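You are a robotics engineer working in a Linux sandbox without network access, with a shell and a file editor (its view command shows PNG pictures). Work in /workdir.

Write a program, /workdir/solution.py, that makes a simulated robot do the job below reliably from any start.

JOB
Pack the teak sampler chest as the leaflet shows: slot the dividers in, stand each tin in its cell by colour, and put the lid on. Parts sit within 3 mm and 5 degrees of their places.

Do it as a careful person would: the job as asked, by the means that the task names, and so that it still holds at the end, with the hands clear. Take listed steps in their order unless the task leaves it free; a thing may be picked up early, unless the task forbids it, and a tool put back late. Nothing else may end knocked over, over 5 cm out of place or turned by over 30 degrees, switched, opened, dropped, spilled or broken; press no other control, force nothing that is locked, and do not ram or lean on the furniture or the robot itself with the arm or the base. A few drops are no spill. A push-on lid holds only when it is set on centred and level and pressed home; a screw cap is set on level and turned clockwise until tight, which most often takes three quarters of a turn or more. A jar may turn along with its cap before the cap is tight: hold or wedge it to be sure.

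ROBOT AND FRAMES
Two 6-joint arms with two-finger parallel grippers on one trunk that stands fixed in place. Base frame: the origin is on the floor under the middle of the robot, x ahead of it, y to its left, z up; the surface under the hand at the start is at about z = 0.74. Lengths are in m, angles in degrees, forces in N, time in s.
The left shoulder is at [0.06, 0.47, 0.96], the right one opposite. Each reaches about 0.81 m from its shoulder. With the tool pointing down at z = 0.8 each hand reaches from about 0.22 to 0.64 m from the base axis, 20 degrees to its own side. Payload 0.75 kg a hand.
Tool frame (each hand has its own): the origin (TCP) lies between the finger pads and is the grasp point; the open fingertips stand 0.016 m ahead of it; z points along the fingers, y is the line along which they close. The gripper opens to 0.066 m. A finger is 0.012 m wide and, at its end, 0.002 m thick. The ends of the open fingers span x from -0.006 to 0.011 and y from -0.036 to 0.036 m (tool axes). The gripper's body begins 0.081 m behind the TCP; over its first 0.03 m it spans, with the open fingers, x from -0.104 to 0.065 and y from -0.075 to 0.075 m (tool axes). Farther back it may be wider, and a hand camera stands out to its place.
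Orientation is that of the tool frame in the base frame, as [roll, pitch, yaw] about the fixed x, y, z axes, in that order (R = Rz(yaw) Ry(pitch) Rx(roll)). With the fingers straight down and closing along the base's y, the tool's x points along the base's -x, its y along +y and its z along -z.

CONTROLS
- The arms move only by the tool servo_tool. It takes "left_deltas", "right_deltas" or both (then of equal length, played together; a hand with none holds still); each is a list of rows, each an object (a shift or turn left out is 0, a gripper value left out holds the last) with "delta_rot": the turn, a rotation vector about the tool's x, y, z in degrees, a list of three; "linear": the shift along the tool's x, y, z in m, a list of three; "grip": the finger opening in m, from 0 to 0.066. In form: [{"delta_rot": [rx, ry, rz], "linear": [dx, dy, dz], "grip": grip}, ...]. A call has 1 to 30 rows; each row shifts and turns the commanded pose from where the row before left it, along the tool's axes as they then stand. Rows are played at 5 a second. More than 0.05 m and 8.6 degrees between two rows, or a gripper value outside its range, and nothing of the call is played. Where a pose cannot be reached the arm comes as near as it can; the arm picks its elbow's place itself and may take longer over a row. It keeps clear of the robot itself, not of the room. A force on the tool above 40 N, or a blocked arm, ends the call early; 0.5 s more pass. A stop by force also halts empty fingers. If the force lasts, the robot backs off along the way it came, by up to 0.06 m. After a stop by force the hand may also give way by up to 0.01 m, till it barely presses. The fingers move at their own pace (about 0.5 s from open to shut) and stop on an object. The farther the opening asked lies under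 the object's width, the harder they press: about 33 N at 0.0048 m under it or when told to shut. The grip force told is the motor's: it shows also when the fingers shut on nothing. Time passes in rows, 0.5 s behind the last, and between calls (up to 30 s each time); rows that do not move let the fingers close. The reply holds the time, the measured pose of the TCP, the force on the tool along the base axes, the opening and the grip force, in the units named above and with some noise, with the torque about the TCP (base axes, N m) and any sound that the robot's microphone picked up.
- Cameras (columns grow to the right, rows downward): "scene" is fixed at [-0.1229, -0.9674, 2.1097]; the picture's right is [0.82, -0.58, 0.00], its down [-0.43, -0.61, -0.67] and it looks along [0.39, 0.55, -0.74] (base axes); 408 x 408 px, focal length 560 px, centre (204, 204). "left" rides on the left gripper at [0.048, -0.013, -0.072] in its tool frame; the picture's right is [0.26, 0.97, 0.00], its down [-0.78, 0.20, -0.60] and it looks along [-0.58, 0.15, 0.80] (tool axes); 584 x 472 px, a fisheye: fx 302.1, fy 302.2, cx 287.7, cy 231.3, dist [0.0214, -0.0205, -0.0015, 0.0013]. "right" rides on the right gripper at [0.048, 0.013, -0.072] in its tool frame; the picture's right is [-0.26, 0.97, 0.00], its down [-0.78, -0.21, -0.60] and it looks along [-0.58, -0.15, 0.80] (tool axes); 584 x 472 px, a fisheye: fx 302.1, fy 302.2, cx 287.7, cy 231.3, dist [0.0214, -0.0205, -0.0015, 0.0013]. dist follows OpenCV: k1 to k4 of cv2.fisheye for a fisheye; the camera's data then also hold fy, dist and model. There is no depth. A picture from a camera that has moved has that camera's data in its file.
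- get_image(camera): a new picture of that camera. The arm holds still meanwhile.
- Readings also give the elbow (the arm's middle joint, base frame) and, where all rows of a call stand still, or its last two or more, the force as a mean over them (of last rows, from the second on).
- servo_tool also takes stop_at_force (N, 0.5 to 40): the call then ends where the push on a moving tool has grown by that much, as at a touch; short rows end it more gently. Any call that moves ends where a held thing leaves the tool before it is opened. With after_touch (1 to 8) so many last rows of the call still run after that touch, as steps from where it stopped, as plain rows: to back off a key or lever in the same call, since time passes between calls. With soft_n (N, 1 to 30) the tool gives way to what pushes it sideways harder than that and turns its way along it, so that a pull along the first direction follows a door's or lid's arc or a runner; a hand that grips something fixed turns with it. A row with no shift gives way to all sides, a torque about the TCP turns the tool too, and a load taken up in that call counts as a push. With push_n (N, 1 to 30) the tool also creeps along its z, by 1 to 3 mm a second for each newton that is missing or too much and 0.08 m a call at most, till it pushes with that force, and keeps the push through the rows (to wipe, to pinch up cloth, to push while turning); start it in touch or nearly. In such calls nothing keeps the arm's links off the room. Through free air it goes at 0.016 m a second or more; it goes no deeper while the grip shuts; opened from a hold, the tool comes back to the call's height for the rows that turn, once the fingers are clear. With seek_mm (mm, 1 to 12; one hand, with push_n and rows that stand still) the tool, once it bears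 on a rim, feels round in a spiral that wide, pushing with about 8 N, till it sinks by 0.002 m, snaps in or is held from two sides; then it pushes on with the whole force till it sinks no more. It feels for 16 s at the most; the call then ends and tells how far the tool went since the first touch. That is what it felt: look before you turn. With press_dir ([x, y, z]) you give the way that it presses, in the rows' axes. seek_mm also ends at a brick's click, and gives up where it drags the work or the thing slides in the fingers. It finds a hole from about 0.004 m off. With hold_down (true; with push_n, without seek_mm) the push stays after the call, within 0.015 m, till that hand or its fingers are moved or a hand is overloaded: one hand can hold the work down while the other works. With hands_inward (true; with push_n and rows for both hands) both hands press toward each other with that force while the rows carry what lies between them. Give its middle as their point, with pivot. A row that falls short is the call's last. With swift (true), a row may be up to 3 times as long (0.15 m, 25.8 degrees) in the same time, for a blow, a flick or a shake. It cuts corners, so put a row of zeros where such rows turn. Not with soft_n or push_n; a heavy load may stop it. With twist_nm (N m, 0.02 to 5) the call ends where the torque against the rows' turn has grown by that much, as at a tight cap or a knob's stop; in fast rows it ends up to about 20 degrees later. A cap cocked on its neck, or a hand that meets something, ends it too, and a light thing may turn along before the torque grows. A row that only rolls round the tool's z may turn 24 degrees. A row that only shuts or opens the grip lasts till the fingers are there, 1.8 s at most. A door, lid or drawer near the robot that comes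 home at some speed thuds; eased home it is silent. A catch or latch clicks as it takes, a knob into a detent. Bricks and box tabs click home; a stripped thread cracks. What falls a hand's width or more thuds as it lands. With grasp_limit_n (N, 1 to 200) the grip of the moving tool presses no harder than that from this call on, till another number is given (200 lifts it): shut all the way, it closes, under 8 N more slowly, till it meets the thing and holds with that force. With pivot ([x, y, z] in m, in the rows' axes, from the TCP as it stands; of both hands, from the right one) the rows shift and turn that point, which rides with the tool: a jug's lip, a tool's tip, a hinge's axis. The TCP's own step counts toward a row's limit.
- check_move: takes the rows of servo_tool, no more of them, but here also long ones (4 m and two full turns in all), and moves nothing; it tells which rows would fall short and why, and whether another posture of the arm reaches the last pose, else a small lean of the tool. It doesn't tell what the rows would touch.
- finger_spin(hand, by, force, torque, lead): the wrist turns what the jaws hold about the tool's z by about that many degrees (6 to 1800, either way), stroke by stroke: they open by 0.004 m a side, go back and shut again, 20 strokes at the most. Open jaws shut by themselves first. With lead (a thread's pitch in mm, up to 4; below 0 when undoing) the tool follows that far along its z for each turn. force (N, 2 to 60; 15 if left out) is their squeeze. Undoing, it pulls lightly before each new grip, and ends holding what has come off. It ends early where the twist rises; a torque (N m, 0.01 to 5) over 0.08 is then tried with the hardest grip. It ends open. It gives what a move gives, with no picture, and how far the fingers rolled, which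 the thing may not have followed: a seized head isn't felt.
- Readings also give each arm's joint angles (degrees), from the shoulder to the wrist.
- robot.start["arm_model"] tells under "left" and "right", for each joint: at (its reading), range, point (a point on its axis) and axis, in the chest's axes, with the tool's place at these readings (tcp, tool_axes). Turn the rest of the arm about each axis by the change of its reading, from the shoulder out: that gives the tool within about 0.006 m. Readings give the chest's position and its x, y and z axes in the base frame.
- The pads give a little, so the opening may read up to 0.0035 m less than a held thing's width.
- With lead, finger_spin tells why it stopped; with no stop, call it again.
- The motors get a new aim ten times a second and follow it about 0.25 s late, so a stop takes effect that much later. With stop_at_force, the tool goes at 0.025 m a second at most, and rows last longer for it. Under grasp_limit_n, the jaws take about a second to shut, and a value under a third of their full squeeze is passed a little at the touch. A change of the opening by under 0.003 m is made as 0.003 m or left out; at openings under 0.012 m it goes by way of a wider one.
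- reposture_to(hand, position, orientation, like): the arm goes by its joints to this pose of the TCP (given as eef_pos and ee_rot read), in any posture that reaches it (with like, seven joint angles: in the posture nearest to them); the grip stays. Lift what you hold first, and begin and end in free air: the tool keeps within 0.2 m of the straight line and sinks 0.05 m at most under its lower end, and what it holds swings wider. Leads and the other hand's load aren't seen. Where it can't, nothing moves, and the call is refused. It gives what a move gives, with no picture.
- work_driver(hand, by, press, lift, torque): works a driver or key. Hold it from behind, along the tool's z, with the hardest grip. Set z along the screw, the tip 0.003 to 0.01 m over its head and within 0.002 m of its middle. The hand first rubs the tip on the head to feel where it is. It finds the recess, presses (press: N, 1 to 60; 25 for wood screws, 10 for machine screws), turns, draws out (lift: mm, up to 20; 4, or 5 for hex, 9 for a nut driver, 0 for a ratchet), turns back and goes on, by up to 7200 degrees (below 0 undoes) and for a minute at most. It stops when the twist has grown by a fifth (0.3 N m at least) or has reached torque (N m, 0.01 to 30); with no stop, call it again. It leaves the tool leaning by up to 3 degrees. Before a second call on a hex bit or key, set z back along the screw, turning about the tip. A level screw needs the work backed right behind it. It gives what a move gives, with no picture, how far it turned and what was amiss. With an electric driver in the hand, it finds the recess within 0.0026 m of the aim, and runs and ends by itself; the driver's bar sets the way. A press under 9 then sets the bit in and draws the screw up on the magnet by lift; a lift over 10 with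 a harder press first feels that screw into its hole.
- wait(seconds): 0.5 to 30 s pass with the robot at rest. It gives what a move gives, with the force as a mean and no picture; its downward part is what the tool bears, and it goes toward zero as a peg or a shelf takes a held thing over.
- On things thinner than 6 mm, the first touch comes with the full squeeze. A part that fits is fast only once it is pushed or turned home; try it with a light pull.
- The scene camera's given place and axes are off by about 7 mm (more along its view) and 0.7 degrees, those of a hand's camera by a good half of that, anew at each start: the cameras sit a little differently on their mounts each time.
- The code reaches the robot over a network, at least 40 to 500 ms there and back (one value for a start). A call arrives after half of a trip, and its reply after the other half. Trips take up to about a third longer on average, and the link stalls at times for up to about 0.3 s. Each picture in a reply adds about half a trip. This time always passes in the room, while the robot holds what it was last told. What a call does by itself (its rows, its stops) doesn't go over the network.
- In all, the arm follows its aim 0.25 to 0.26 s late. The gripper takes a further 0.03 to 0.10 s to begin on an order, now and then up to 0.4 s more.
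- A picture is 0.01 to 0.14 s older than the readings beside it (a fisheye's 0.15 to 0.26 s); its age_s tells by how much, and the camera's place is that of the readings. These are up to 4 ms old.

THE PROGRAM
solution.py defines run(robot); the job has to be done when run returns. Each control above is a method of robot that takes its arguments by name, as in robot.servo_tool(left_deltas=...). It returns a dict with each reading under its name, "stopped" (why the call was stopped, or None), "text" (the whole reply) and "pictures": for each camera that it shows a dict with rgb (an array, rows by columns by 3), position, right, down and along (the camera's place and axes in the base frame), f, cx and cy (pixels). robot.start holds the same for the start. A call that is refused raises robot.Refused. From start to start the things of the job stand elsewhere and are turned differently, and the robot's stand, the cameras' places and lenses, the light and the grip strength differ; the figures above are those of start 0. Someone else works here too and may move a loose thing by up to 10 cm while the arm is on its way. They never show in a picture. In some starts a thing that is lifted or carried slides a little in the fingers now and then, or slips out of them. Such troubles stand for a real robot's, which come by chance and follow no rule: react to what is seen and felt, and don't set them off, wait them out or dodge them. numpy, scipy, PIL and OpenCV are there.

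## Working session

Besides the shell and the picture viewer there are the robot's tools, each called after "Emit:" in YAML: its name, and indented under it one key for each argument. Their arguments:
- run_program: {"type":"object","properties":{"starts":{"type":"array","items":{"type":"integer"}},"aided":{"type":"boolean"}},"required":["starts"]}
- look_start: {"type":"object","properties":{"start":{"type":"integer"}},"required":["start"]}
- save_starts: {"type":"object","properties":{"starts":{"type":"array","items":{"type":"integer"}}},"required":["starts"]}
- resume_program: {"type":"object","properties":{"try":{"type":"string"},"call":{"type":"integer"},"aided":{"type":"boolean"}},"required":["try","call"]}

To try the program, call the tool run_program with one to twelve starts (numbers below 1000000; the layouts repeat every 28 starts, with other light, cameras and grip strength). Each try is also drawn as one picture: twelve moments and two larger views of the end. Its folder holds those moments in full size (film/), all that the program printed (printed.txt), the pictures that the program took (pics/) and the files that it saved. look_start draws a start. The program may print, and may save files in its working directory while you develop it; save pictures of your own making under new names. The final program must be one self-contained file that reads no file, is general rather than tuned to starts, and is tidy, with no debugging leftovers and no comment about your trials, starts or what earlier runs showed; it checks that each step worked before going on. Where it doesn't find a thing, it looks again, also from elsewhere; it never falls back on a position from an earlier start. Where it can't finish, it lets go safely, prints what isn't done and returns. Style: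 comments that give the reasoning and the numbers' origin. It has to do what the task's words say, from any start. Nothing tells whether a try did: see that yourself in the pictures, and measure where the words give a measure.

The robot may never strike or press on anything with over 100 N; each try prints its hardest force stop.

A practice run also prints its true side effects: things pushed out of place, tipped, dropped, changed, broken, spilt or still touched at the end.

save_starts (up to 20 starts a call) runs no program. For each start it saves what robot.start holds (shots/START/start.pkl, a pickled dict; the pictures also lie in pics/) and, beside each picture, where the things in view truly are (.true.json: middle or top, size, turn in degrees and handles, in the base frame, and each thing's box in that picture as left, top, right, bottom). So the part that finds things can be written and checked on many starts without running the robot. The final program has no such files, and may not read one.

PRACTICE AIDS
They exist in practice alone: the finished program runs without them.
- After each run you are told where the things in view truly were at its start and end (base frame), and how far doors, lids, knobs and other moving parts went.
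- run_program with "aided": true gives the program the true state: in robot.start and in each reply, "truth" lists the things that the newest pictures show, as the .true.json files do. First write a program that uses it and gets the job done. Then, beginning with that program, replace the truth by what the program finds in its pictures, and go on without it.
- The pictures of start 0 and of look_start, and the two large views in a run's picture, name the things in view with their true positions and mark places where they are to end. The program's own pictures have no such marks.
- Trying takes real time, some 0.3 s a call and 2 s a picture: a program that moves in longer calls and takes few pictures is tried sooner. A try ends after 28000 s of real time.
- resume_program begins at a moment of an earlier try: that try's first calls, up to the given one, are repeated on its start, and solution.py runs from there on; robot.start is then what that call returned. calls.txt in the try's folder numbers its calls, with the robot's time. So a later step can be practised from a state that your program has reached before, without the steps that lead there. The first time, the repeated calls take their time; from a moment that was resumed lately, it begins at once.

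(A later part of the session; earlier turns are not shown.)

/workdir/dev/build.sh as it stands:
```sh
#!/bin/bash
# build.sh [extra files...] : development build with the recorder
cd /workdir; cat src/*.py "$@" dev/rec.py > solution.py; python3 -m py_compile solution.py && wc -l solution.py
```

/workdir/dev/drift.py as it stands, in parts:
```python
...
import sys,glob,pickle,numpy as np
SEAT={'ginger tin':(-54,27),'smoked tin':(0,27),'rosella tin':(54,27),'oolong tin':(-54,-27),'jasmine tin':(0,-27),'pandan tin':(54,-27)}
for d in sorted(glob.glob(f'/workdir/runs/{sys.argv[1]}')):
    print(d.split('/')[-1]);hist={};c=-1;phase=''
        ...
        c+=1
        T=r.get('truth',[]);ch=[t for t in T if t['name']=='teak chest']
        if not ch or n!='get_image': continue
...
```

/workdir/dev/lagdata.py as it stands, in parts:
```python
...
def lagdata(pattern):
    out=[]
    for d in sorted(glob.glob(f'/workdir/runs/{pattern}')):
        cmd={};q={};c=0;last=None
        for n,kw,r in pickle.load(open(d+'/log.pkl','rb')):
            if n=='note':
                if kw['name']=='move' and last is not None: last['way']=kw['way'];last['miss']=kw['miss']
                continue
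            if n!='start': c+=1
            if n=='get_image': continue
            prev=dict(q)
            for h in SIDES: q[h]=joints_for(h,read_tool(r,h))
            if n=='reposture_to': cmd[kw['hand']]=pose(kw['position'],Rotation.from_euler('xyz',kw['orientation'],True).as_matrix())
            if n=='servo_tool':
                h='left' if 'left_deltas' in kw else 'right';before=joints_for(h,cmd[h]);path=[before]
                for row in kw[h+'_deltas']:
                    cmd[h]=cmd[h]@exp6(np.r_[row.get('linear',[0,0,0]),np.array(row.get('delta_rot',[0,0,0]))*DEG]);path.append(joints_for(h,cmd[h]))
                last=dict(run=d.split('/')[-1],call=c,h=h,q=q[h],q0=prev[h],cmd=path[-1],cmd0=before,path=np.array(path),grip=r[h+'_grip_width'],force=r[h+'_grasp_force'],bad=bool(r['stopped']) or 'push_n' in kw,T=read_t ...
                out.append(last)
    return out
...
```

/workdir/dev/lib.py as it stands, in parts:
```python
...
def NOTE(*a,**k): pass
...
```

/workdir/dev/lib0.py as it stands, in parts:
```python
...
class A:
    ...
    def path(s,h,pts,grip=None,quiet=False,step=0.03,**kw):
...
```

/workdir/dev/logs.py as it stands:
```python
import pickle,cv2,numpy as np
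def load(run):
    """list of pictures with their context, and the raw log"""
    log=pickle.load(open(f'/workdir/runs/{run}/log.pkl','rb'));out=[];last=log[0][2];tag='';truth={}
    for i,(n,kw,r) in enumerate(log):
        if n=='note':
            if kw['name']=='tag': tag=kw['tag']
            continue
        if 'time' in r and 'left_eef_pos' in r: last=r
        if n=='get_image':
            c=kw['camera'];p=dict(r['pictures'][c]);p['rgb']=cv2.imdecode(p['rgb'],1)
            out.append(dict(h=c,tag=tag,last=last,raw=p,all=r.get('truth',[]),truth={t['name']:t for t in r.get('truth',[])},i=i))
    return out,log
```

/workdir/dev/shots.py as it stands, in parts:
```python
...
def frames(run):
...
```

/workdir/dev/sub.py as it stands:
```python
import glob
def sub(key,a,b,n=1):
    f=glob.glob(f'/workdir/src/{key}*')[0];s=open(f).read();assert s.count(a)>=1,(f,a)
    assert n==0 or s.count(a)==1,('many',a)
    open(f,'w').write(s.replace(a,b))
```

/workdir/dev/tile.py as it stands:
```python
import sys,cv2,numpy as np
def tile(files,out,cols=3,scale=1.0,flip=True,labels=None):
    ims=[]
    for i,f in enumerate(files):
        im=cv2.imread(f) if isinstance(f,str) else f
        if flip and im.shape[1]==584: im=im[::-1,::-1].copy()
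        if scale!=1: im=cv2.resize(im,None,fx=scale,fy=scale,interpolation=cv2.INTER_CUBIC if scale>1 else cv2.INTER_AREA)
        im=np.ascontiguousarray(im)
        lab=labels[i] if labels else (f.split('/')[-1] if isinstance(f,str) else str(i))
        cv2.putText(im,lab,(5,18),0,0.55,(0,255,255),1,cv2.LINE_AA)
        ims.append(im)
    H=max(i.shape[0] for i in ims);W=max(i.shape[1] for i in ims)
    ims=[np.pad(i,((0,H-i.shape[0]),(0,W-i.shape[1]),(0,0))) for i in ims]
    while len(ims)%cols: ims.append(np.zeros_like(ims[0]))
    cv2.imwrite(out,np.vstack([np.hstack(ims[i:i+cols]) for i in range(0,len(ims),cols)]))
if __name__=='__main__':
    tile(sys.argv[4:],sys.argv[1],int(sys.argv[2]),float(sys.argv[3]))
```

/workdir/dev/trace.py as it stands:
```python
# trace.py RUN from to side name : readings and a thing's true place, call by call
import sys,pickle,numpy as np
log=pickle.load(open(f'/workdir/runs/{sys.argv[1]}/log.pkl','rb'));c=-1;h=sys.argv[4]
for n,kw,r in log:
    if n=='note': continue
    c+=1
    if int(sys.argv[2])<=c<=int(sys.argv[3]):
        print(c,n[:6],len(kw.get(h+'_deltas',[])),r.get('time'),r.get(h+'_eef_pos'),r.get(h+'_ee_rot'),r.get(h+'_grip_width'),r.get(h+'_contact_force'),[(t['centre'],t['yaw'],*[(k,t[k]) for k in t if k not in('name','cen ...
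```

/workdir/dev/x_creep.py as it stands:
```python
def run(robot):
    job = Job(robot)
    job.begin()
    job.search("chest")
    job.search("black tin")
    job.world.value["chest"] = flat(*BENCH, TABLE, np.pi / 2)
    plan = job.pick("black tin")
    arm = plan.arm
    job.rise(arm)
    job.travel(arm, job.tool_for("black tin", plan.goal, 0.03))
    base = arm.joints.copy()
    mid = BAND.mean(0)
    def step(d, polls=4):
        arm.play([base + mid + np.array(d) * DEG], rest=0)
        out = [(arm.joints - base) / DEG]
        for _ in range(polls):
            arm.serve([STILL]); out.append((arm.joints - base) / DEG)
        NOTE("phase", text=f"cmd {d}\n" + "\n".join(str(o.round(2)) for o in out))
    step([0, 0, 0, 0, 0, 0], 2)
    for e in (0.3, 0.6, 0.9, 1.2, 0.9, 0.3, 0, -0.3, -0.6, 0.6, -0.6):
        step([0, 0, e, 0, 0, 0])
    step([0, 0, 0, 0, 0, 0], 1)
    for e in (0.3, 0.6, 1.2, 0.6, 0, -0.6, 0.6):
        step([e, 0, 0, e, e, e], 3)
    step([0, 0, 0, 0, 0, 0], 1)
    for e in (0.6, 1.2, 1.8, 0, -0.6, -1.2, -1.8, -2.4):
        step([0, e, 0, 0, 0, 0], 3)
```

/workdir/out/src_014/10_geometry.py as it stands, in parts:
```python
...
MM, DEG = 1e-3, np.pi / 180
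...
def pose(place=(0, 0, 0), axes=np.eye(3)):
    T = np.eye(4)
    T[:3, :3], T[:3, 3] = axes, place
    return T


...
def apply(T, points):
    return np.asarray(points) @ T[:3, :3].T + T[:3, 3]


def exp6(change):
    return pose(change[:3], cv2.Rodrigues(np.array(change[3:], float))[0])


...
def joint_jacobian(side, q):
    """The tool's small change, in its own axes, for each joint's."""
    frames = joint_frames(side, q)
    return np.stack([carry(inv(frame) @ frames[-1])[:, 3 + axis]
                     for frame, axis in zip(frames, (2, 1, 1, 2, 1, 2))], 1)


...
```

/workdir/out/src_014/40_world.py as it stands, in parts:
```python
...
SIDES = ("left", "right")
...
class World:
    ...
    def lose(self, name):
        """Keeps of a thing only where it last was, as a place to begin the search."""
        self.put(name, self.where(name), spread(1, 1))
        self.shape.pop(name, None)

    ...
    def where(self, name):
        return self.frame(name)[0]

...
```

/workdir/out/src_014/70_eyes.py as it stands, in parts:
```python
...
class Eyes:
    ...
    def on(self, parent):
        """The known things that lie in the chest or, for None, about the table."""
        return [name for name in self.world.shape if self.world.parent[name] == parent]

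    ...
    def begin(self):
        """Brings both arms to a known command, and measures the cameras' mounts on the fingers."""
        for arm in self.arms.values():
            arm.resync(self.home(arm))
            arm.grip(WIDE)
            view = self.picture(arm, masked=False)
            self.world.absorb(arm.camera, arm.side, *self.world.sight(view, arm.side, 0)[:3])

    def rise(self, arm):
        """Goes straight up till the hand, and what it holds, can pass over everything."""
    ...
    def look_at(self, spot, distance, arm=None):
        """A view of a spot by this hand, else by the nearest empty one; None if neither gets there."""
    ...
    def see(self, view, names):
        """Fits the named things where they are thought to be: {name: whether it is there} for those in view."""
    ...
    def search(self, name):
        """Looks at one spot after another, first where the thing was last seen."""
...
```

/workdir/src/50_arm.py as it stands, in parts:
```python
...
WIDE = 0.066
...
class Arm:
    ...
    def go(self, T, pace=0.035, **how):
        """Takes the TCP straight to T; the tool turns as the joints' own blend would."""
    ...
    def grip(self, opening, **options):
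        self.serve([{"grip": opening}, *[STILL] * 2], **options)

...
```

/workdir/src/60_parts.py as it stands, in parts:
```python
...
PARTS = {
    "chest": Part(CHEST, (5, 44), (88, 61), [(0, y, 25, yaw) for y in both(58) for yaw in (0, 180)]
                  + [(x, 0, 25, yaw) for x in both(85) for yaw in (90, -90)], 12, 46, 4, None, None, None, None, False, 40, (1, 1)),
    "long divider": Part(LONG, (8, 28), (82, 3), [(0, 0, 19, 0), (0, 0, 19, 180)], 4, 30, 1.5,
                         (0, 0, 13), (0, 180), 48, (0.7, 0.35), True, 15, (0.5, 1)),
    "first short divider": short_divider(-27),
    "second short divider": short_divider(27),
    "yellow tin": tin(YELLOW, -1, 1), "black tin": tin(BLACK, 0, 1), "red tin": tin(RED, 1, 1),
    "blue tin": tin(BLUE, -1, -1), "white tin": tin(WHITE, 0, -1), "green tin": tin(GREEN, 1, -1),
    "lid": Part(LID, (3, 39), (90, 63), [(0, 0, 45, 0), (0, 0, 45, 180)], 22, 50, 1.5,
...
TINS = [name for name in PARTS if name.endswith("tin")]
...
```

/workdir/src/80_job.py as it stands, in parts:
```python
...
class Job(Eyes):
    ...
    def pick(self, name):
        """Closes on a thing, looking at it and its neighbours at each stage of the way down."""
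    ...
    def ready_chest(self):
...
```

```bash
cd /workdir/dev && sed -i "s/T=read_tool(r,h))/T=read_tool(r,h),F=r[h+'_contact_force'],M=r[h+'_ft_torque'],t=r['time'],mean=r.get(h+'_mean force'))/" lagdata.py && python3 lagdata.py && python3 - <<'EOF'
import sys;sys.path.insert(0,'/workdir/dev')
from lib import *
A=pickle.load(open('/workdir/out/lag.pkl','rb'))
for d in A:
    R=d['T'][:3,:3];d['tau']=-joint_jacobian(d['h'],d['q']).T@np.r_[R.T@d['F'],R.T@d['M']]
for d in A:
    if d['run']=='015_start10' and d['h']=='right' and (205<d['call']<266 or 370<d['call']<400):
        print(d['call'],len(d['path'])-1,f"g{d['grip']*1000:.0f} z{d['T'][2,3]*1000:.0f}",'moved',((d['q']-d['q0'])/DEG)[[1,2,4]],'lag',((d['cmd']-d['q'])/DEG)[[1,2,4]],'tau',d['tau'][[1,2,4]])
D=[d for d in A if not d['bad']]
lag=np.array([d['cmd']-d['q'] for d in D])/DEG;tau=np.array([d['tau'] for d in D]);X=np.c_[np.ones(len(D)),lag]
for j in range(6):
    b=np.linalg.lstsq(X,tau[:,j],rcond=None)[0];print(j,b,(tau[:,j]-X@b).std().round(2),tau[:,j].std().round(2))
EOF
```

```text
3009
207 5 g66 z801 moved [ 2.39  1.28 -3.87] lag [-0.36  0.33 -0.76] tau [1.33 1.09 0.25]
209 3 g44 z798 moved [ 0.09  0.44 -0.62] lag [-0.45 -0.11 -0.14] tau [2.2  1.79 0.46]
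210 8 g44 z877 moved [-5.94 -4.92 11.75] lag [-2.67 -1.22  0.49] tau [-2.98 -2.23 -0.45]
212 20 g44 z878 moved [ 16.48 -31.37  15.48] lag [-0.73 -0.36 -0.24] tau [-2.96 -4.29 -3.5 ]
214 6 g44 z841 moved [-0.79  8.75 -8.25] lag [-3.09 -0.26 -0.01] tau [0.87 3.86 3.74]
215 3 g44 z836 moved [-0.52  1.91 -2.07] lag [-2.78 -1.01  0.57] tau [1.39 4.06 3.57]
217 3 g44 z846 moved [-0.06 -1.67  1.19] lag [-2.62 -0.55 -0.02] tau [-2.68 -2.38 -1.05]
219 5 g44 z835 moved [ 1.01  0.09 -0.25] lag [-0.46 -0.63  0.24] tau [ 0.16 -0.87 -1.09]
221 6 g44 z808 moved [ 0.78  3.69 -4.79] lag [-0.38 -0.98  0.27] tau [1.35 1.61 0.91]
222 3 g44 z808 moved [ 0.14 -0.29 -0.36] lag [-0.52 -0.95  0.03] tau [-1.18 -2.34 -1.9 ]
224 3 g44 z808 moved [ 0.    0.01 -0.05] lag [-0.52 -1.13  0.26] tau [ 0.39 -0.58 -0.89]
226 3 g44 z810 moved [-0.1 -0.1  0.1] lag [-0.42 -1.32  0.32] tau [-2.14 -3.93 -2.96]
228 3 g44 z810 moved [ 0.01 -0.09 -0.02] lag [-0.43 -1.37  0.43] tau [-2.22 -4.07 -3.07]
230 5 g44 z808 moved [ 0.72 -0.94  0.2 ] lag [-0.55 -0.43  0.23] tau [1.58 1.78 0.98]
232 3 g61 z807 moved [ 0.09 -0.1   0.01] lag [-0.64 -0.34  0.22] tau [1.58 2.3  1.52]
233 7 g61 z856 moved [-2.11 -5.34  7.76] lag [-3.19 -0.86  0.44] tau [-2.53 -1.4  -0.07]
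234 6 g66 z900 moved [-23.95  35.57  -7.67] lag [-2.66 -0.46  0.33] tau [0.43 3.19 2.26]
236 15 g66 z883 moved [-8.25 17.47 -9.37] lag [-0.01 -1.59  0.64] tau [-0.55 -2.9  -1.69]
238 7 g66 z833 moved [ 5.01  2.36 -7.37] lag [-0.24 -0.03 -0.19] tau [1.42 1.72 0.5 ]
240 5 g66 z806 moved [ 2.96  0.84 -3.9 ] lag [ 0.06 -0.01 -0.24] tau [1.57 1.47 0.29]
242 3 g66 z804 moved [ 0.07  0.21 -0.18] lag [ 0.07 -0.17 -0.11] tau [1.67 1.58 0.35]
244 3 g44 z802 moved [ 0.17  0.18 -0.25] lag [-0.1  -0.34  0.14] tau [1.92 1.68 0.29]
245 8 g44 z891 moved [-8.31 -5.27 13.28] lag [-2.44 -0.65  0.12] tau [-2.53 -1.69  0.02]
247 19 g44 z886 moved [ 19.42 -32.87  12.94] lag [-0.26 -1.26  0.4 ] tau [-2.01 -4.   -2.63]
249 6 g44 z858 moved [ 1.37  3.09 -4.7 ] lag [-0.54  0.22 -0.38] tau [1.7  1.63 0.54]
250 3 g44 z854 moved [-0.14  1.   -1.84] lag [-2.5   0.25 -0.22] tau [0.37 2.44 1.89]
252 5 g44 z838 moved [ 1.47  0.36 -0.18] lag [-0.47 -0.11 -0.05] tau [ 0.79 -0.14 -0.49]
254 6 g44 z816 moved [ 1.78  1.02 -3.45] lag [-0.75  0.62 -0.64] tau [1.17 0.73 0.03]
255 3 g44 z814 moved [ 0.01  0.37 -1.03] lag [-3.01  0.51 -0.32] tau [0.06 2.47 2.05]
257 3 g44 z812 moved [-0.07  0.56  0.3 ] lag [-2.84 -0.05  0.35] tau [0.52 3.29 2.61]
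259 3 g44 z823 moved [-0.04 -2.04  1.09] lag [-2.81  0.14 -0.52] tau [-3.11 -2.73 -0.88]
261 3 g44 z818 moved [-0.08  1.18 -0.93] lag [-2.86  0.59 -0.41] tau [0.8  3.28 2.4 ]
263 5 g44 z810 moved [ 0.46  0.72 -0.67] lag [-0.03 -0.13  0.25] tau [ 3.52  1.26 -0.45]
265 3 g61 z810 moved [ 0.01 -0.01  0.01] lag [-0.04 -0.11  0.25] tau [-0.4  -0.43 -0.13]
371 19 g44 z883 moved [ 22.23 -39.35  16.53] lag [-0.92 -0.1  -0.3 ] tau [-2.04 -4.01 -3.09]
373 6 g44 z857 moved [ 0.59  3.93 -5.24] lag [-1.13  1.22 -0.79] tau [2.11 1.63 0.44]
374 3 g44 z848 moved [-0.18  2.07 -2.17] lag [-3.17  0.38 -0.53] tau [0.35 3.59 3.3 ]
376 5 g44 z836 moved [ 1.1   0.33 -0.22] lag [-0.94  0.05 -0.3 ] tau [-1.47 -3.44 -2.56]
378 6 g44 z816 moved [ 1.04  1.96 -4.43] lag [-0.8   0.39 -0.2 ] tau [1.75 1.41 0.39]
379 3 g44 z813 moved [ 0.06  0.36 -0.54] lag [-0.86  0.32 -0.4 ] tau [ 0.88  0.13 -0.41]
381 3 g44 z813 moved [ 0.06  0.   -0.09] lag [-0.92 -0.57  0.08] tau [0.94 1.02 0.42]
383 3 g44 z812 moved [-0.02  0.1  -0.08] lag [-0.9  -0.86  0.34] tau [0.6  0.85 0.51]
385 5 g44 z812 moved [ 0.04  0.02 -0.06] lag [-0.28 -0.88  0.4 ] tau [0.62 0.56 0.14]
387 3 g44 z817 moved [-0.57  0.03  0.45] lag [-2.8  -0.83  0.26] tau [-1.33  0.41  1.14]
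388 3 g44 z820 moved [ 1.15 -2.86  2.28] lag [-0.49 -0.63 -0.01] tau [-2.16 -4.15 -2.93]
390 5 g44 z808 moved [ 1.31 -0.21 -0.12] lag [-0.59 -0.42  0.11] tau [-0.67 -2.32 -2.04]
392 4 g44 z813 moved [-0.45  0.    0.56] lag [-3.31  0.57 -0.41] tau [1.05 3.9  3.31]
393 3 g44 z812 moved [-0.17  0.4  -1.03] lag [-3.24  0.47 -0.5 ] tau [-0.11  1.71  1.67]
395 5 g44 z808 moved [ 0.06  0.83 -0.93] lag [-0.13 -0.36  0.43] tau [5.35 3.68 0.84]
397 3 g61 z808 moved [ 0.05 -0.09  0.08] lag [-0.18 -0.26  0.35] tau [-0.76 -0.76 -0.29]
398 7 g61 z862 moved [-3.05 -4.8   8.01] lag [-3.37  0.04 -0.39] tau [-2.58 -1.54 -0.12]
399 5 g66 z907 moved [-19.28  26.5   -6.57] lag [-2.56  0.26 -0.63] tau [1.15 3.54 2.2 ]
0 [-0.04  0.73 -0.   -0.01 -0.02 -0.02 -0.11] 0.31 0.33
1 [ 1.72 -0.34  0.8   2.28 -0.7   1.4  -0.17] 1.19 1.73
2 [ 0.91 -0.37 -0.31  3.73 -1.24  3.19 -0.22] 1.68 2.27
3 [-0.    0.24 -0.    0.01  0.13  0.01  0.01] 0.12 0.12
4 [-0.12 -0.26 -0.67  2.1  -0.67  2.08 -0.12] 1.02 1.53
5 [-0.   -0.01 -0.   -0.    0.04 -0.    0.04] 0.03 0.03
```

```bash
cd /workdir/dev && cat > tinerr.py <<'EOF'
# tinerr.py RUNGLOB : estimate less truth of tins (base axes, relative to the chest), held at the floor and in the first inspection
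import sys;sys.path.insert(0,'/workdir/dev')
from shots import *
NAME={'yellow tin':'ginger tin','black tin':'smoked tin','red tin':'rosella tin','blue tin':'oolong tin','white tin':'jasmine tin','green tin':'pandan tin'}
E={}
for d in sorted(glob.glob(f'/workdir/runs/{sys.argv[1]}')):
    F=frames(d.split('/')[-1]);was={}
    for c,f in F.items():
        if 'state' not in f: continue
        s=f['state'];W=s['where'];t=f['truth']
        for n in NAME:
            if n in s['known'] and NAME[n] in t and 'teak chest' in t and 'chest' in W:
                p=s['parent'][n];tt=t[NAME[n]]
                if tt['centre'][2]<.79 and np.linalg.norm(np.subtract(tt['centre'],t['teak chest']['centre']))<.08:
                    e=(apply(W[n],[0,0,.029])-apply(W['chest'],[0,0,.024])-tt['centre']+t['teak chest']['centre'])*1000
                    h=f['h'];to=s['where'][h][:3,0]*[1,1,0];to/=-np.linalg.norm(to);R=np.array([to,[-to[1],to[0],0],[0,0,1]])
                    if p in SIDES: E.setdefault((n,'held'),[]).append(R@e)
                    elif p=='chest' and was.get(n) in SIDES: E.setdefault((n,'final'),[]).append(e)
                    elif p=='chest': E.setdefault((n,'later'),[]).append(e)
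                was[n]=p
for k in sorted(E,key=lambda k:k[::-1]): a=np.array(E[k]);print(k,len(a),'mean',a.mean(0),'std',a.std(0),'max',np.linalg.norm(a[:,:2],axis=1).max().round(1))
EOF
python3 tinerr.py '015_*'
```

```text
('black tin', 'final') 21 mean [-0.33 -0.12  0.34] std [0.35 0.63 0.12] max 1.3
('blue tin', 'final') 15 mean [-0.25 -0.39  0.29] std [0.48 0.37 0.05] max 1.3
('green tin', 'final') 15 mean [-0.31 -0.36  0.13] std [0.63 0.44 0.17] max 1.8
('red tin', 'final') 14 mean [-0.07 -0.26  0.23] std [0.47 0.52 0.11] max 1.1
('white tin', 'final') 11 mean [-0.39 -0.4   0.48] std [0.35 0.46 0.14] max 1.7
('yellow tin', 'final') 14 mean [-0.42 -0.39  0.32] std [0.52 0.51 0.08] max 1.5
('black tin', 'held') 58 mean [ 0.61 -0.07 -1.18] std [0.92 0.6  0.76] max 2.2
('blue tin', 'held') 58 mean [-0.05 -0.01 -0.51] std [0.7  0.59 0.62] max 2.0
('green tin', 'held') 44 mean [-0.14 -0.07 -0.34] std [0.59 0.44 0.44] max 1.9
('red tin', 'held') 39 mean [-0.21 -0.18 -0.2 ] std [0.79 0.48 0.48] max 2.2
('white tin', 'held') 31 mean [ 0.04 -0.02  0.  ] std [0.51 0.53 0.49] max 1.4
('yellow tin', 'held') 47 mean [-0.34  0.02 -0.22] std [0.7  0.57 0.41] max 1.8
('black tin', 'later') 898 mean [-0.23  0.05  0.3 ] std [0.45 1.22 0.16] max 5.6
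('blue tin', 'later') 554 mean [-0.1  -0.31  0.24] std [0.58 0.41 0.09] max 3.4
('green tin', 'later') 232 mean [-0.52 -0.28  0.1 ] std [0.79 0.58 0.15] max 3.4
('red tin', 'later') 722 mean [-0.26 -0.29  0.13] std [0.66 0.65 0.22] max 2.9
('white tin', 'later') 379 mean [-0.38 -0.31  0.57] std [0.3  0.44 0.22] max 1.7
('yellow tin', 'later') 1082 mean [-0.33 -0.18  0.17] std [0.51 0.56 0.22] max 3.4
```

```bash
cd /workdir/dev && python3 - <<'EOF'
import sys;sys.path.insert(0,'/workdir/dev')
from lib import *
A=pickle.load(open('/workdir/out/lag.pkl','rb'))
D=[d for d in A if not d['bad'] and 'way' in d and abs(d['q']-d['q0']).max()<3*DEG and (d['force']<2 and d['T'][2,3]>.79 or d['grip']>.04 and d['T'][2,3]>.811 or d['grip']<.01 and d['T'][2,3]>.815)]
L=np.array([d['cmd']-d['q0'] for d in D])/DEG;mv=np.array([d['q']-d['q0'] for d in D])/DEG;dc=np.array([d['cmd']-d['cmd0'] for d in D])/DEG
print(len(D))
for j in (2,4,0):
  for nm,m0 in(('shoulder moved',abs(mv[:,1])>.3),('shoulder still',abs(mv[:,1])<=.3)):
    print(j,nm)
    for lo in np.arange(-1.8,1.8,.3):
        m=m0&(L[:,j]>=lo)&(L[:,j]<lo+.3)
        if m.sum()>3: print(f"   L {lo+.15:.2f} n {m.sum()} moved {mv[m,j].mean():.2f} sd {mv[m,j].std():.2f}")
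X=np.c_[np.ones(len(D)),L[:,[1,2,4]],dc[:,[1,2,4]],mv[:,1]]
for j in(2,4):
    b=np.linalg.lstsq(X,mv[:,j],rcond=None)[0];print(j,b,(mv[:,j]-X@b).std())
EOF
```

```text
778
2 shoulder moved
   L -1.65 n 20 moved -0.92 sd 0.52
   L -1.35 n 25 moved -0.51 sd 0.30
   L -1.05 n 30 moved -0.22 sd 0.28
   L -0.75 n 18 moved -0.10 sd 0.20
   L -0.45 n 16 moved 0.03 sd 0.27
   L -0.15 n 31 moved 0.25 sd 0.26
   L 0.15 n 66 moved 0.36 sd 0.27
   L 0.45 n 52 moved 0.42 sd 0.29
   L 0.75 n 32 moved 0.65 sd 0.33
   L 1.05 n 19 moved 0.81 sd 0.22
   L 1.35 n 8 moved 0.91 sd 0.49
2 shoulder still
   L -1.65 n 18 moved -0.68 sd 0.41
   L -1.35 n 43 moved -0.53 sd 0.42
   L -1.05 n 43 moved -0.38 sd 0.30
   L -0.75 n 33 moved -0.32 sd 0.45
   L -0.45 n 4 moved -0.19 sd 0.17
   L -0.15 n 29 moved 0.20 sd 0.20
   L 0.15 n 77 moved 0.20 sd 0.25
   L 0.45 n 74 moved 0.37 sd 0.30
   L 0.75 n 43 moved 0.50 sd 0.35
   L 1.05 n 17 moved 0.82 sd 0.42
   L 1.35 n 14 moved 1.08 sd 0.29
   L 1.65 n 7 moved 1.40 sd 0.43
4 shoulder moved
   L -1.65 n 33 moved -1.48 sd 0.28
   L -1.35 n 21 moved -1.21 sd 0.25
   L -1.05 n 10 moved -0.89 sd 0.32
   L -0.75 n 14 moved -0.57 sd 0.28
   L -0.45 n 38 moved -0.45 sd 0.22
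   L -0.15 n 47 moved -0.23 sd 0.21
   L 0.15 n 26 moved 0.02 sd 0.23
   L 0.45 n 15 moved 0.45 sd 0.26
   L 0.75 n 7 moved 0.38 sd 0.18
   L 1.05 n 11 moved 0.84 sd 0.22
   L 1.35 n 12 moved 1.17 sd 0.22
   L 1.65 n 12 moved 1.38 sd 0.23
4 shoulder still
   L -1.65 n 20 moved -1.27 sd 0.31
   L -1.35 n 16 moved -1.05 sd 0.27
   L -1.05 n 35 moved -0.78 sd 0.24
   L -0.75 n 48 moved -0.44 sd 0.29
   L -0.45 n 56 moved -0.25 sd 0.25
   L -0.15 n 45 moved -0.09 sd 0.19
   L 0.15 n 35 moved 0.08 sd 0.21
   L 0.45 n 62 moved 0.28 sd 0.25
   L 0.75 n 30 moved 0.52 sd 0.41
   L 1.05 n 18 moved 1.12 sd 0.47
   L 1.35 n 14 moved 1.11 sd 0.36
   L 1.65 n 9 moved 1.39 sd 0.26
0 shoulder moved
   L -0.75 n 4 moved -0.29 sd 0.12
   L -0.45 n 27 moved -0.15 sd 0.09
   L -0.15 n 165 moved -0.05 sd 0.07
   L 0.15 n 130 moved 0.03 sd 0.06
   L 0.45 n 24 moved 0.16 sd 0.13
0 shoulder still
   L -0.45 n 46 moved -0.15 sd 0.11
   L -0.15 n 155 moved -0.06 sd 0.07
   L 0.15 n 169 moved 0.05 sd 0.07
   L 0.45 n 55 moved 0.12 sd 0.09
2 [ 0.29  0.08  0.35 -0.14  0.02  0.26  0.09 -0.32] 0.3054420963813861
4 [-0.1  -0.06  0.07  0.71 -0.02 -0.11  0.14  0.15] 0.2591059829182305
```

```bash
cd /workdir/dev && python3 trace.py 015_start4 322 332 right 'jasmine tin' | cut -c1-250; python3 trace.py 015_start8 192 200 right 'ginger tin' | cut -c1-250; python3 trace.py 015_start10 557 566 left 'teak lid' | cut -c1-250; python3 shots.py 015_start4 "range(326,345)" 3 0.7
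```

```text
322 servo_ 5 429.0 [0.605, -0.4068, 0.8021] [-179.4, 0.6, -169.5] 0.066 [3.3, -0.2, 2.7] [([0.606, -0.407, 0.773], -31.0, ('tilt', 0), ('foot_top_z', [0.744, 0.802]))]
323 get_im 0 None None None None None [([0.606, -0.407, 0.773], -31.0, ('tilt', 0), ('foot_top_z', [0.744, 0.802]))]
324 servo_ 3 430.4 [0.6083, -0.4065, 0.7996] [-179.3, 1.1, -169.5] 0.066 [-6.1, -1.1, 2.5] [([0.606, -0.407, 0.773], -31.0, ('tilt', 0), ('foot_top_z', [0.744, 0.802]))]
325 get_im 0 None None None None None [([0.606, -0.407, 0.773], -31.0, ('tilt', 0), ('foot_top_z', [0.744, 0.802]))]
326 servo_ 3 433.2 [0.6097, -0.4062, 0.7999] [-179.3, 1.2, -169.6] 0.0442 [-9.6, -2.7, 0.6] [([0.606, -0.407, 0.773], -30.0, ('tilt', 0), ('foot_top_z', [0.744, 0.802]))]
327 servo_ 8 436.4 [0.6097, -0.4062, 0.8845] [-179.1, 0.9, -169.7] 0.0271 [-9.5, -1.2, -2.3] [([0.608, -0.355, 0.766], -3.0, ('tilt', 89), ('foot_top_z', [0.736, 0.797]))]
328 repost 0 437.2 [0.61, -0.4061, 0.8846] [-179.1, 1.0, -169.7] 0.0152 [-6.6, 0.0, -1.6] [([0.608, -0.355, 0.766], -3.0, ('tilt', 89), ('foot_top_z', [0.736, 0.797]))]
329 servo_ 6 439.0 [0.5412, -0.3858, 0.9909] [-179.5, 0.3, -176.1] 0.066 [12.8, 2.5, 0.7] [([0.608, -0.355, 0.766], -3.0, ('tilt', 89), ('foot_top_z', [0.736, 0.797]))]
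330 get_im 0 None None None None None [([0.608, -0.355, 0.766], -3.0, ('tilt', 89), ('foot_top_z', [0.736, 0.797]))]
331 servo_ 6 441.1 [0.4348, -0.4406, 0.9961] [-179.8, 0.7, 177.3] 0.066 [8.8, 1.1, 1.8] [([0.608, -0.355, 0.766], -3.0, ('tilt', 89), ('foot_top_z', [0.736, 0.797]))]
332 get_im 0 None None None None None [([0.608, -0.355, 0.766], -3.0, ('tilt', 89), ('foot_top_z', [0.736, 0.797]))]
192 get_im 0 None None None None None [([0.587, -0.205, 0.773], -53.0, ('tilt', 0), ('foot_top_z', [0.744, 0.802]))]
193 servo_ 5 289.1 [0.5889, -0.203, 0.8029] [-179.9, 5.1, -153.8] 0.066 [3.2, 1.3, 3.5] [([0.587, -0.205, 0.773], -53.0, ('tilt', 0), ('foot_top_z', [0.744, 0.802]))]
194 get_im 0 None None None None None [([0.587, -0.205, 0.773], -53.0, ('tilt', 0), ('foot_top_z', [0.744, 0.802]))]
195 servo_ 3 292.4 [0.5866, -0.2031, 0.7973] [-179.7, 4.9, -153.9] 0.0439 [-9.5, -4.4, 1.1] [([0.587, -0.205, 0.773], -53.0, ('tilt', 0), ('foot_top_z', [0.744, 0.802]))]
196 servo_ 9 295.1 [0.586, -0.2034, 0.8781] [-179.7, 4.2, -153.9] 0.0261 [7.7, 3.5, 2.6] [([0.581, -0.211, 0.773], -50.0, ('tilt', 0), ('foot_top_z', [0.744, 0.802]))]
197 repost 0 296.1 [0.5861, -0.2032, 0.8782] [-179.7, 4.2, -153.9] 0.0112 [7.1, 2.6, 1.6] [([0.581, -0.211, 0.773], -50.0, ('tilt', 0), ('foot_top_z', [0.744, 0.802]))]
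198 servo_ 6 298.2 [0.5118, -0.2074, 0.9852] [179.8, 0.1, -154.6] 0.066 [11.0, 6.4, 0.6] [([0.581, -0.211, 0.773], -50.0, ('tilt', 0), ('foot_top_z', [0.744, 0.802]))]
199 get_im 0 None None None None None [([0.581, -0.211, 0.773], -50.0, ('tilt', 0), ('foot_top_z', [0.744, 0.802]))]
200 servo_ 6 301.3 [0.583, -0.207, 0.8819] [-179.8, 0.8, -152.8] 0.066 [-18.2, -7.9, -2.9] [([0.581, -0.211, 0.773], -50.0, ('tilt', 0), ('foot_top_z', [0.744, 0.802]))]
557 get_im 0 None None None None None [([0.578, 0.35, 0.775], -4.0, ('tilt', 0), ('foot_top_z', [0.744, 0.806]))]
558 servo_ 3 786.7 [0.5814, 0.3534, 0.8048] [-175.0, -4.9, -178.9] 0.0512 [8.1, -1.3, -3.6] [([0.578, 0.35, 0.775], -4.0, ('tilt', 0), ('foot_top_z', [0.744, 0.806]))]
559 get_im 0 None None None None None [([0.578, 0.35, 0.775], -4.0, ('tilt', 0), ('foot_top_z', [0.744, 0.806]))]
560 servo_ 3 789.5 [0.5818, 0.3543, 0.8053] [-174.8, -4.8, -179.0] 0.0212 [7.6, -1.1, 0.6] [([0.578, 0.35, 0.775], -4.0, ('tilt', 0), ('foot_top_z', [0.744, 0.806]))]
561 servo_ 8 792.1 [0.5845, 0.3531, 0.8934] [-174.4, -4.3, -180.0] 0.0 [0.3, 0.1, 0.6] [([0.588, 0.347, 0.775], -7.0, ('tilt', 0), ('foot_top_z', [0.744, 0.806]))]
562 repost 0 793.1 [0.5846, 0.353, 0.8934] [-174.4, -4.3, -180.0] 0.0 [-5.4, 0.6, -3.1] [([0.588, 0.347, 0.775], -7.0, ('tilt', 0), ('foot_top_z', [0.744, 0.806]))]
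563 servo_ 6 795.0 [0.5102, 0.3381, 0.9961] [-173.9, -3.9, 170.5] 0.0656 [11.7, -2.7, 1.5] [([0.588, 0.347, 0.775], -7.0, ('tilt', 0), ('foot_top_z', [0.744, 0.806]))]
564 get_im 0 None None None None None [([0.588, 0.347, 0.775], -7.0, ('tilt', 0), ('foot_top_z', [0.744, 0.806]))]
565 servo_ 7 797.8 [0.5912, 0.3542, 0.8851] [-173.5, -3.4, 176.6] 0.0656 [-14.3, 3.0, -0.5] [([0.588, 0.347, 0.775], -7.0, ('tilt', 0), ('foot_top_z', [0.744, 0.806]))]
566 get_im 0 None None None None None [([0.588, 0.347, 0.775], -7.0, ('tilt', 0), ('foot_top_z', [0.744, 0.806]))]
```

View /workdir/out/t.png

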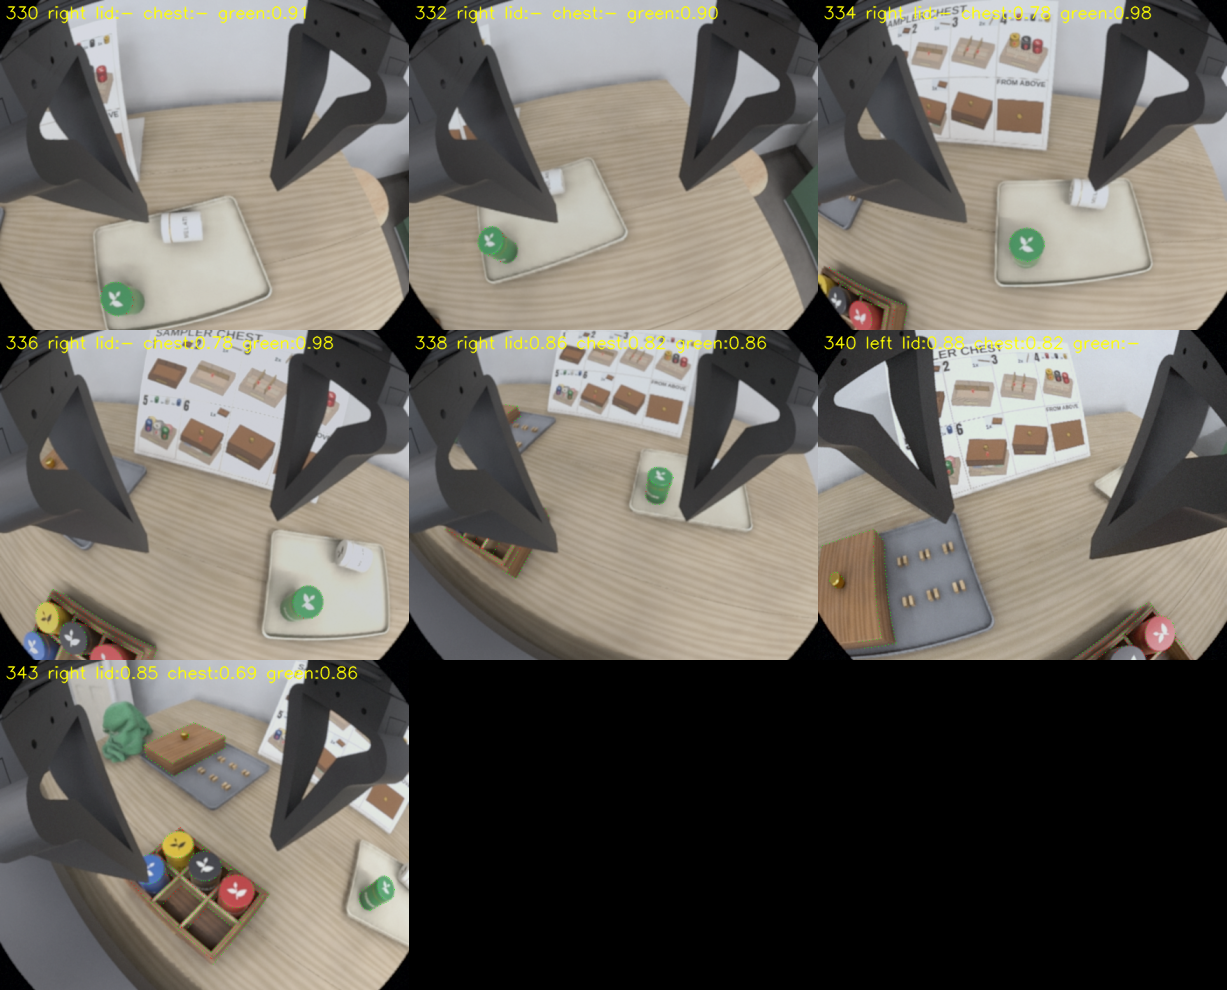

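```bash
cd /workdir/dev && python3 - <<'EOF'
from sub import sub
sub('50','''        """Goes through joint readings; a joint with next to no way to go is left stuck."""
        way = np.diff([self.joints, *path], axis=0)
        lag, going, commands = self.lag(), np.zeros(6, int), []
''','''        """Goes through joint readings; a joint with next to no way to go is left stuck.

        The shoulder then stays at its band's edge, ready to go on; the others would creep there.
        """
        way = np.diff([self.joints, *path], axis=0)
        lag, going, commands = self.band.mean(0), np.zeros(6, int), []
        lag[1] = self.lag()[1]
''')
sub('50','''BAND = np.array([[-0.12, -2.35, -0.62, -0.08, -0.45, -0.15],
                 [0.18, -0.12, -0.03, 0.12, 0.10, 0.22]]) * DEG''','''BAND = np.array([[-0.12, -2.7, -0.9, -0.08, -0.25, -0.15],
                 [0.18, -0.35, 0.0, 0.12, 0.25, 0.18]]) * DEG''')
EOF
cat > x_drop.py <<'EOF'


def drop(job, name, rng, tilt):
    plan = job.pick(name)
    arm = plan.arm
    job.rise(arm)
    T = pose((*rng.normal(0, 0.005, 2), 0)) @ arm.tool @ exp6(np.r_[0, 0, 0, tilt * DEG, rng.normal(0, 4) * DEG, rng.normal(0, 4) * DEG])
    arm.go(T, free=False)
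    arm.held = None
    arm.grip(WIDE)
    job.world.lose(name)
    job.robot.wait(seconds=2)
    NOTE("phase", text=f"DROPPED {name} {tilt:.0f}")
    return arm


def run(robot):
    job = Job(robot)
    rng = np.random.default_rng(int(abs(robot.start["left_eef_pos"][0]) * 1e4))
    job.begin()
    job.ready_chest()
    job.search("long divider")
    job.search("red tin")
    for name in [*rng.permutation(list(PARTS)[1:4])[:2], *rng.permutation(TINS)[:3], "lid"]:
        name = str(name)
        try:
            arm = drop(job, name, rng, rng.normal(0, 5) if name not in TINS else rng.choice([-1, 1]) * rng.uniform(15, 35))
        except (Setback, Defeat) as s:
            NOTE("phase", text=f"SETBACK {s}")
            continue
        last = job.world.where(name)[:2, 3]
        for shift, distance in (((0, 0), 0.32), ((0, 0), 0.22), ((-0.03, 0.11), 0.22), ((-0.03, -0.11), 0.22)):
            view = job.look_at(last + shift, distance, arm)
            if view:
                job.see(view, job.on(None))
EOF
./build.sh dev/x_drop.py
```

```text
1461 solution.py
```

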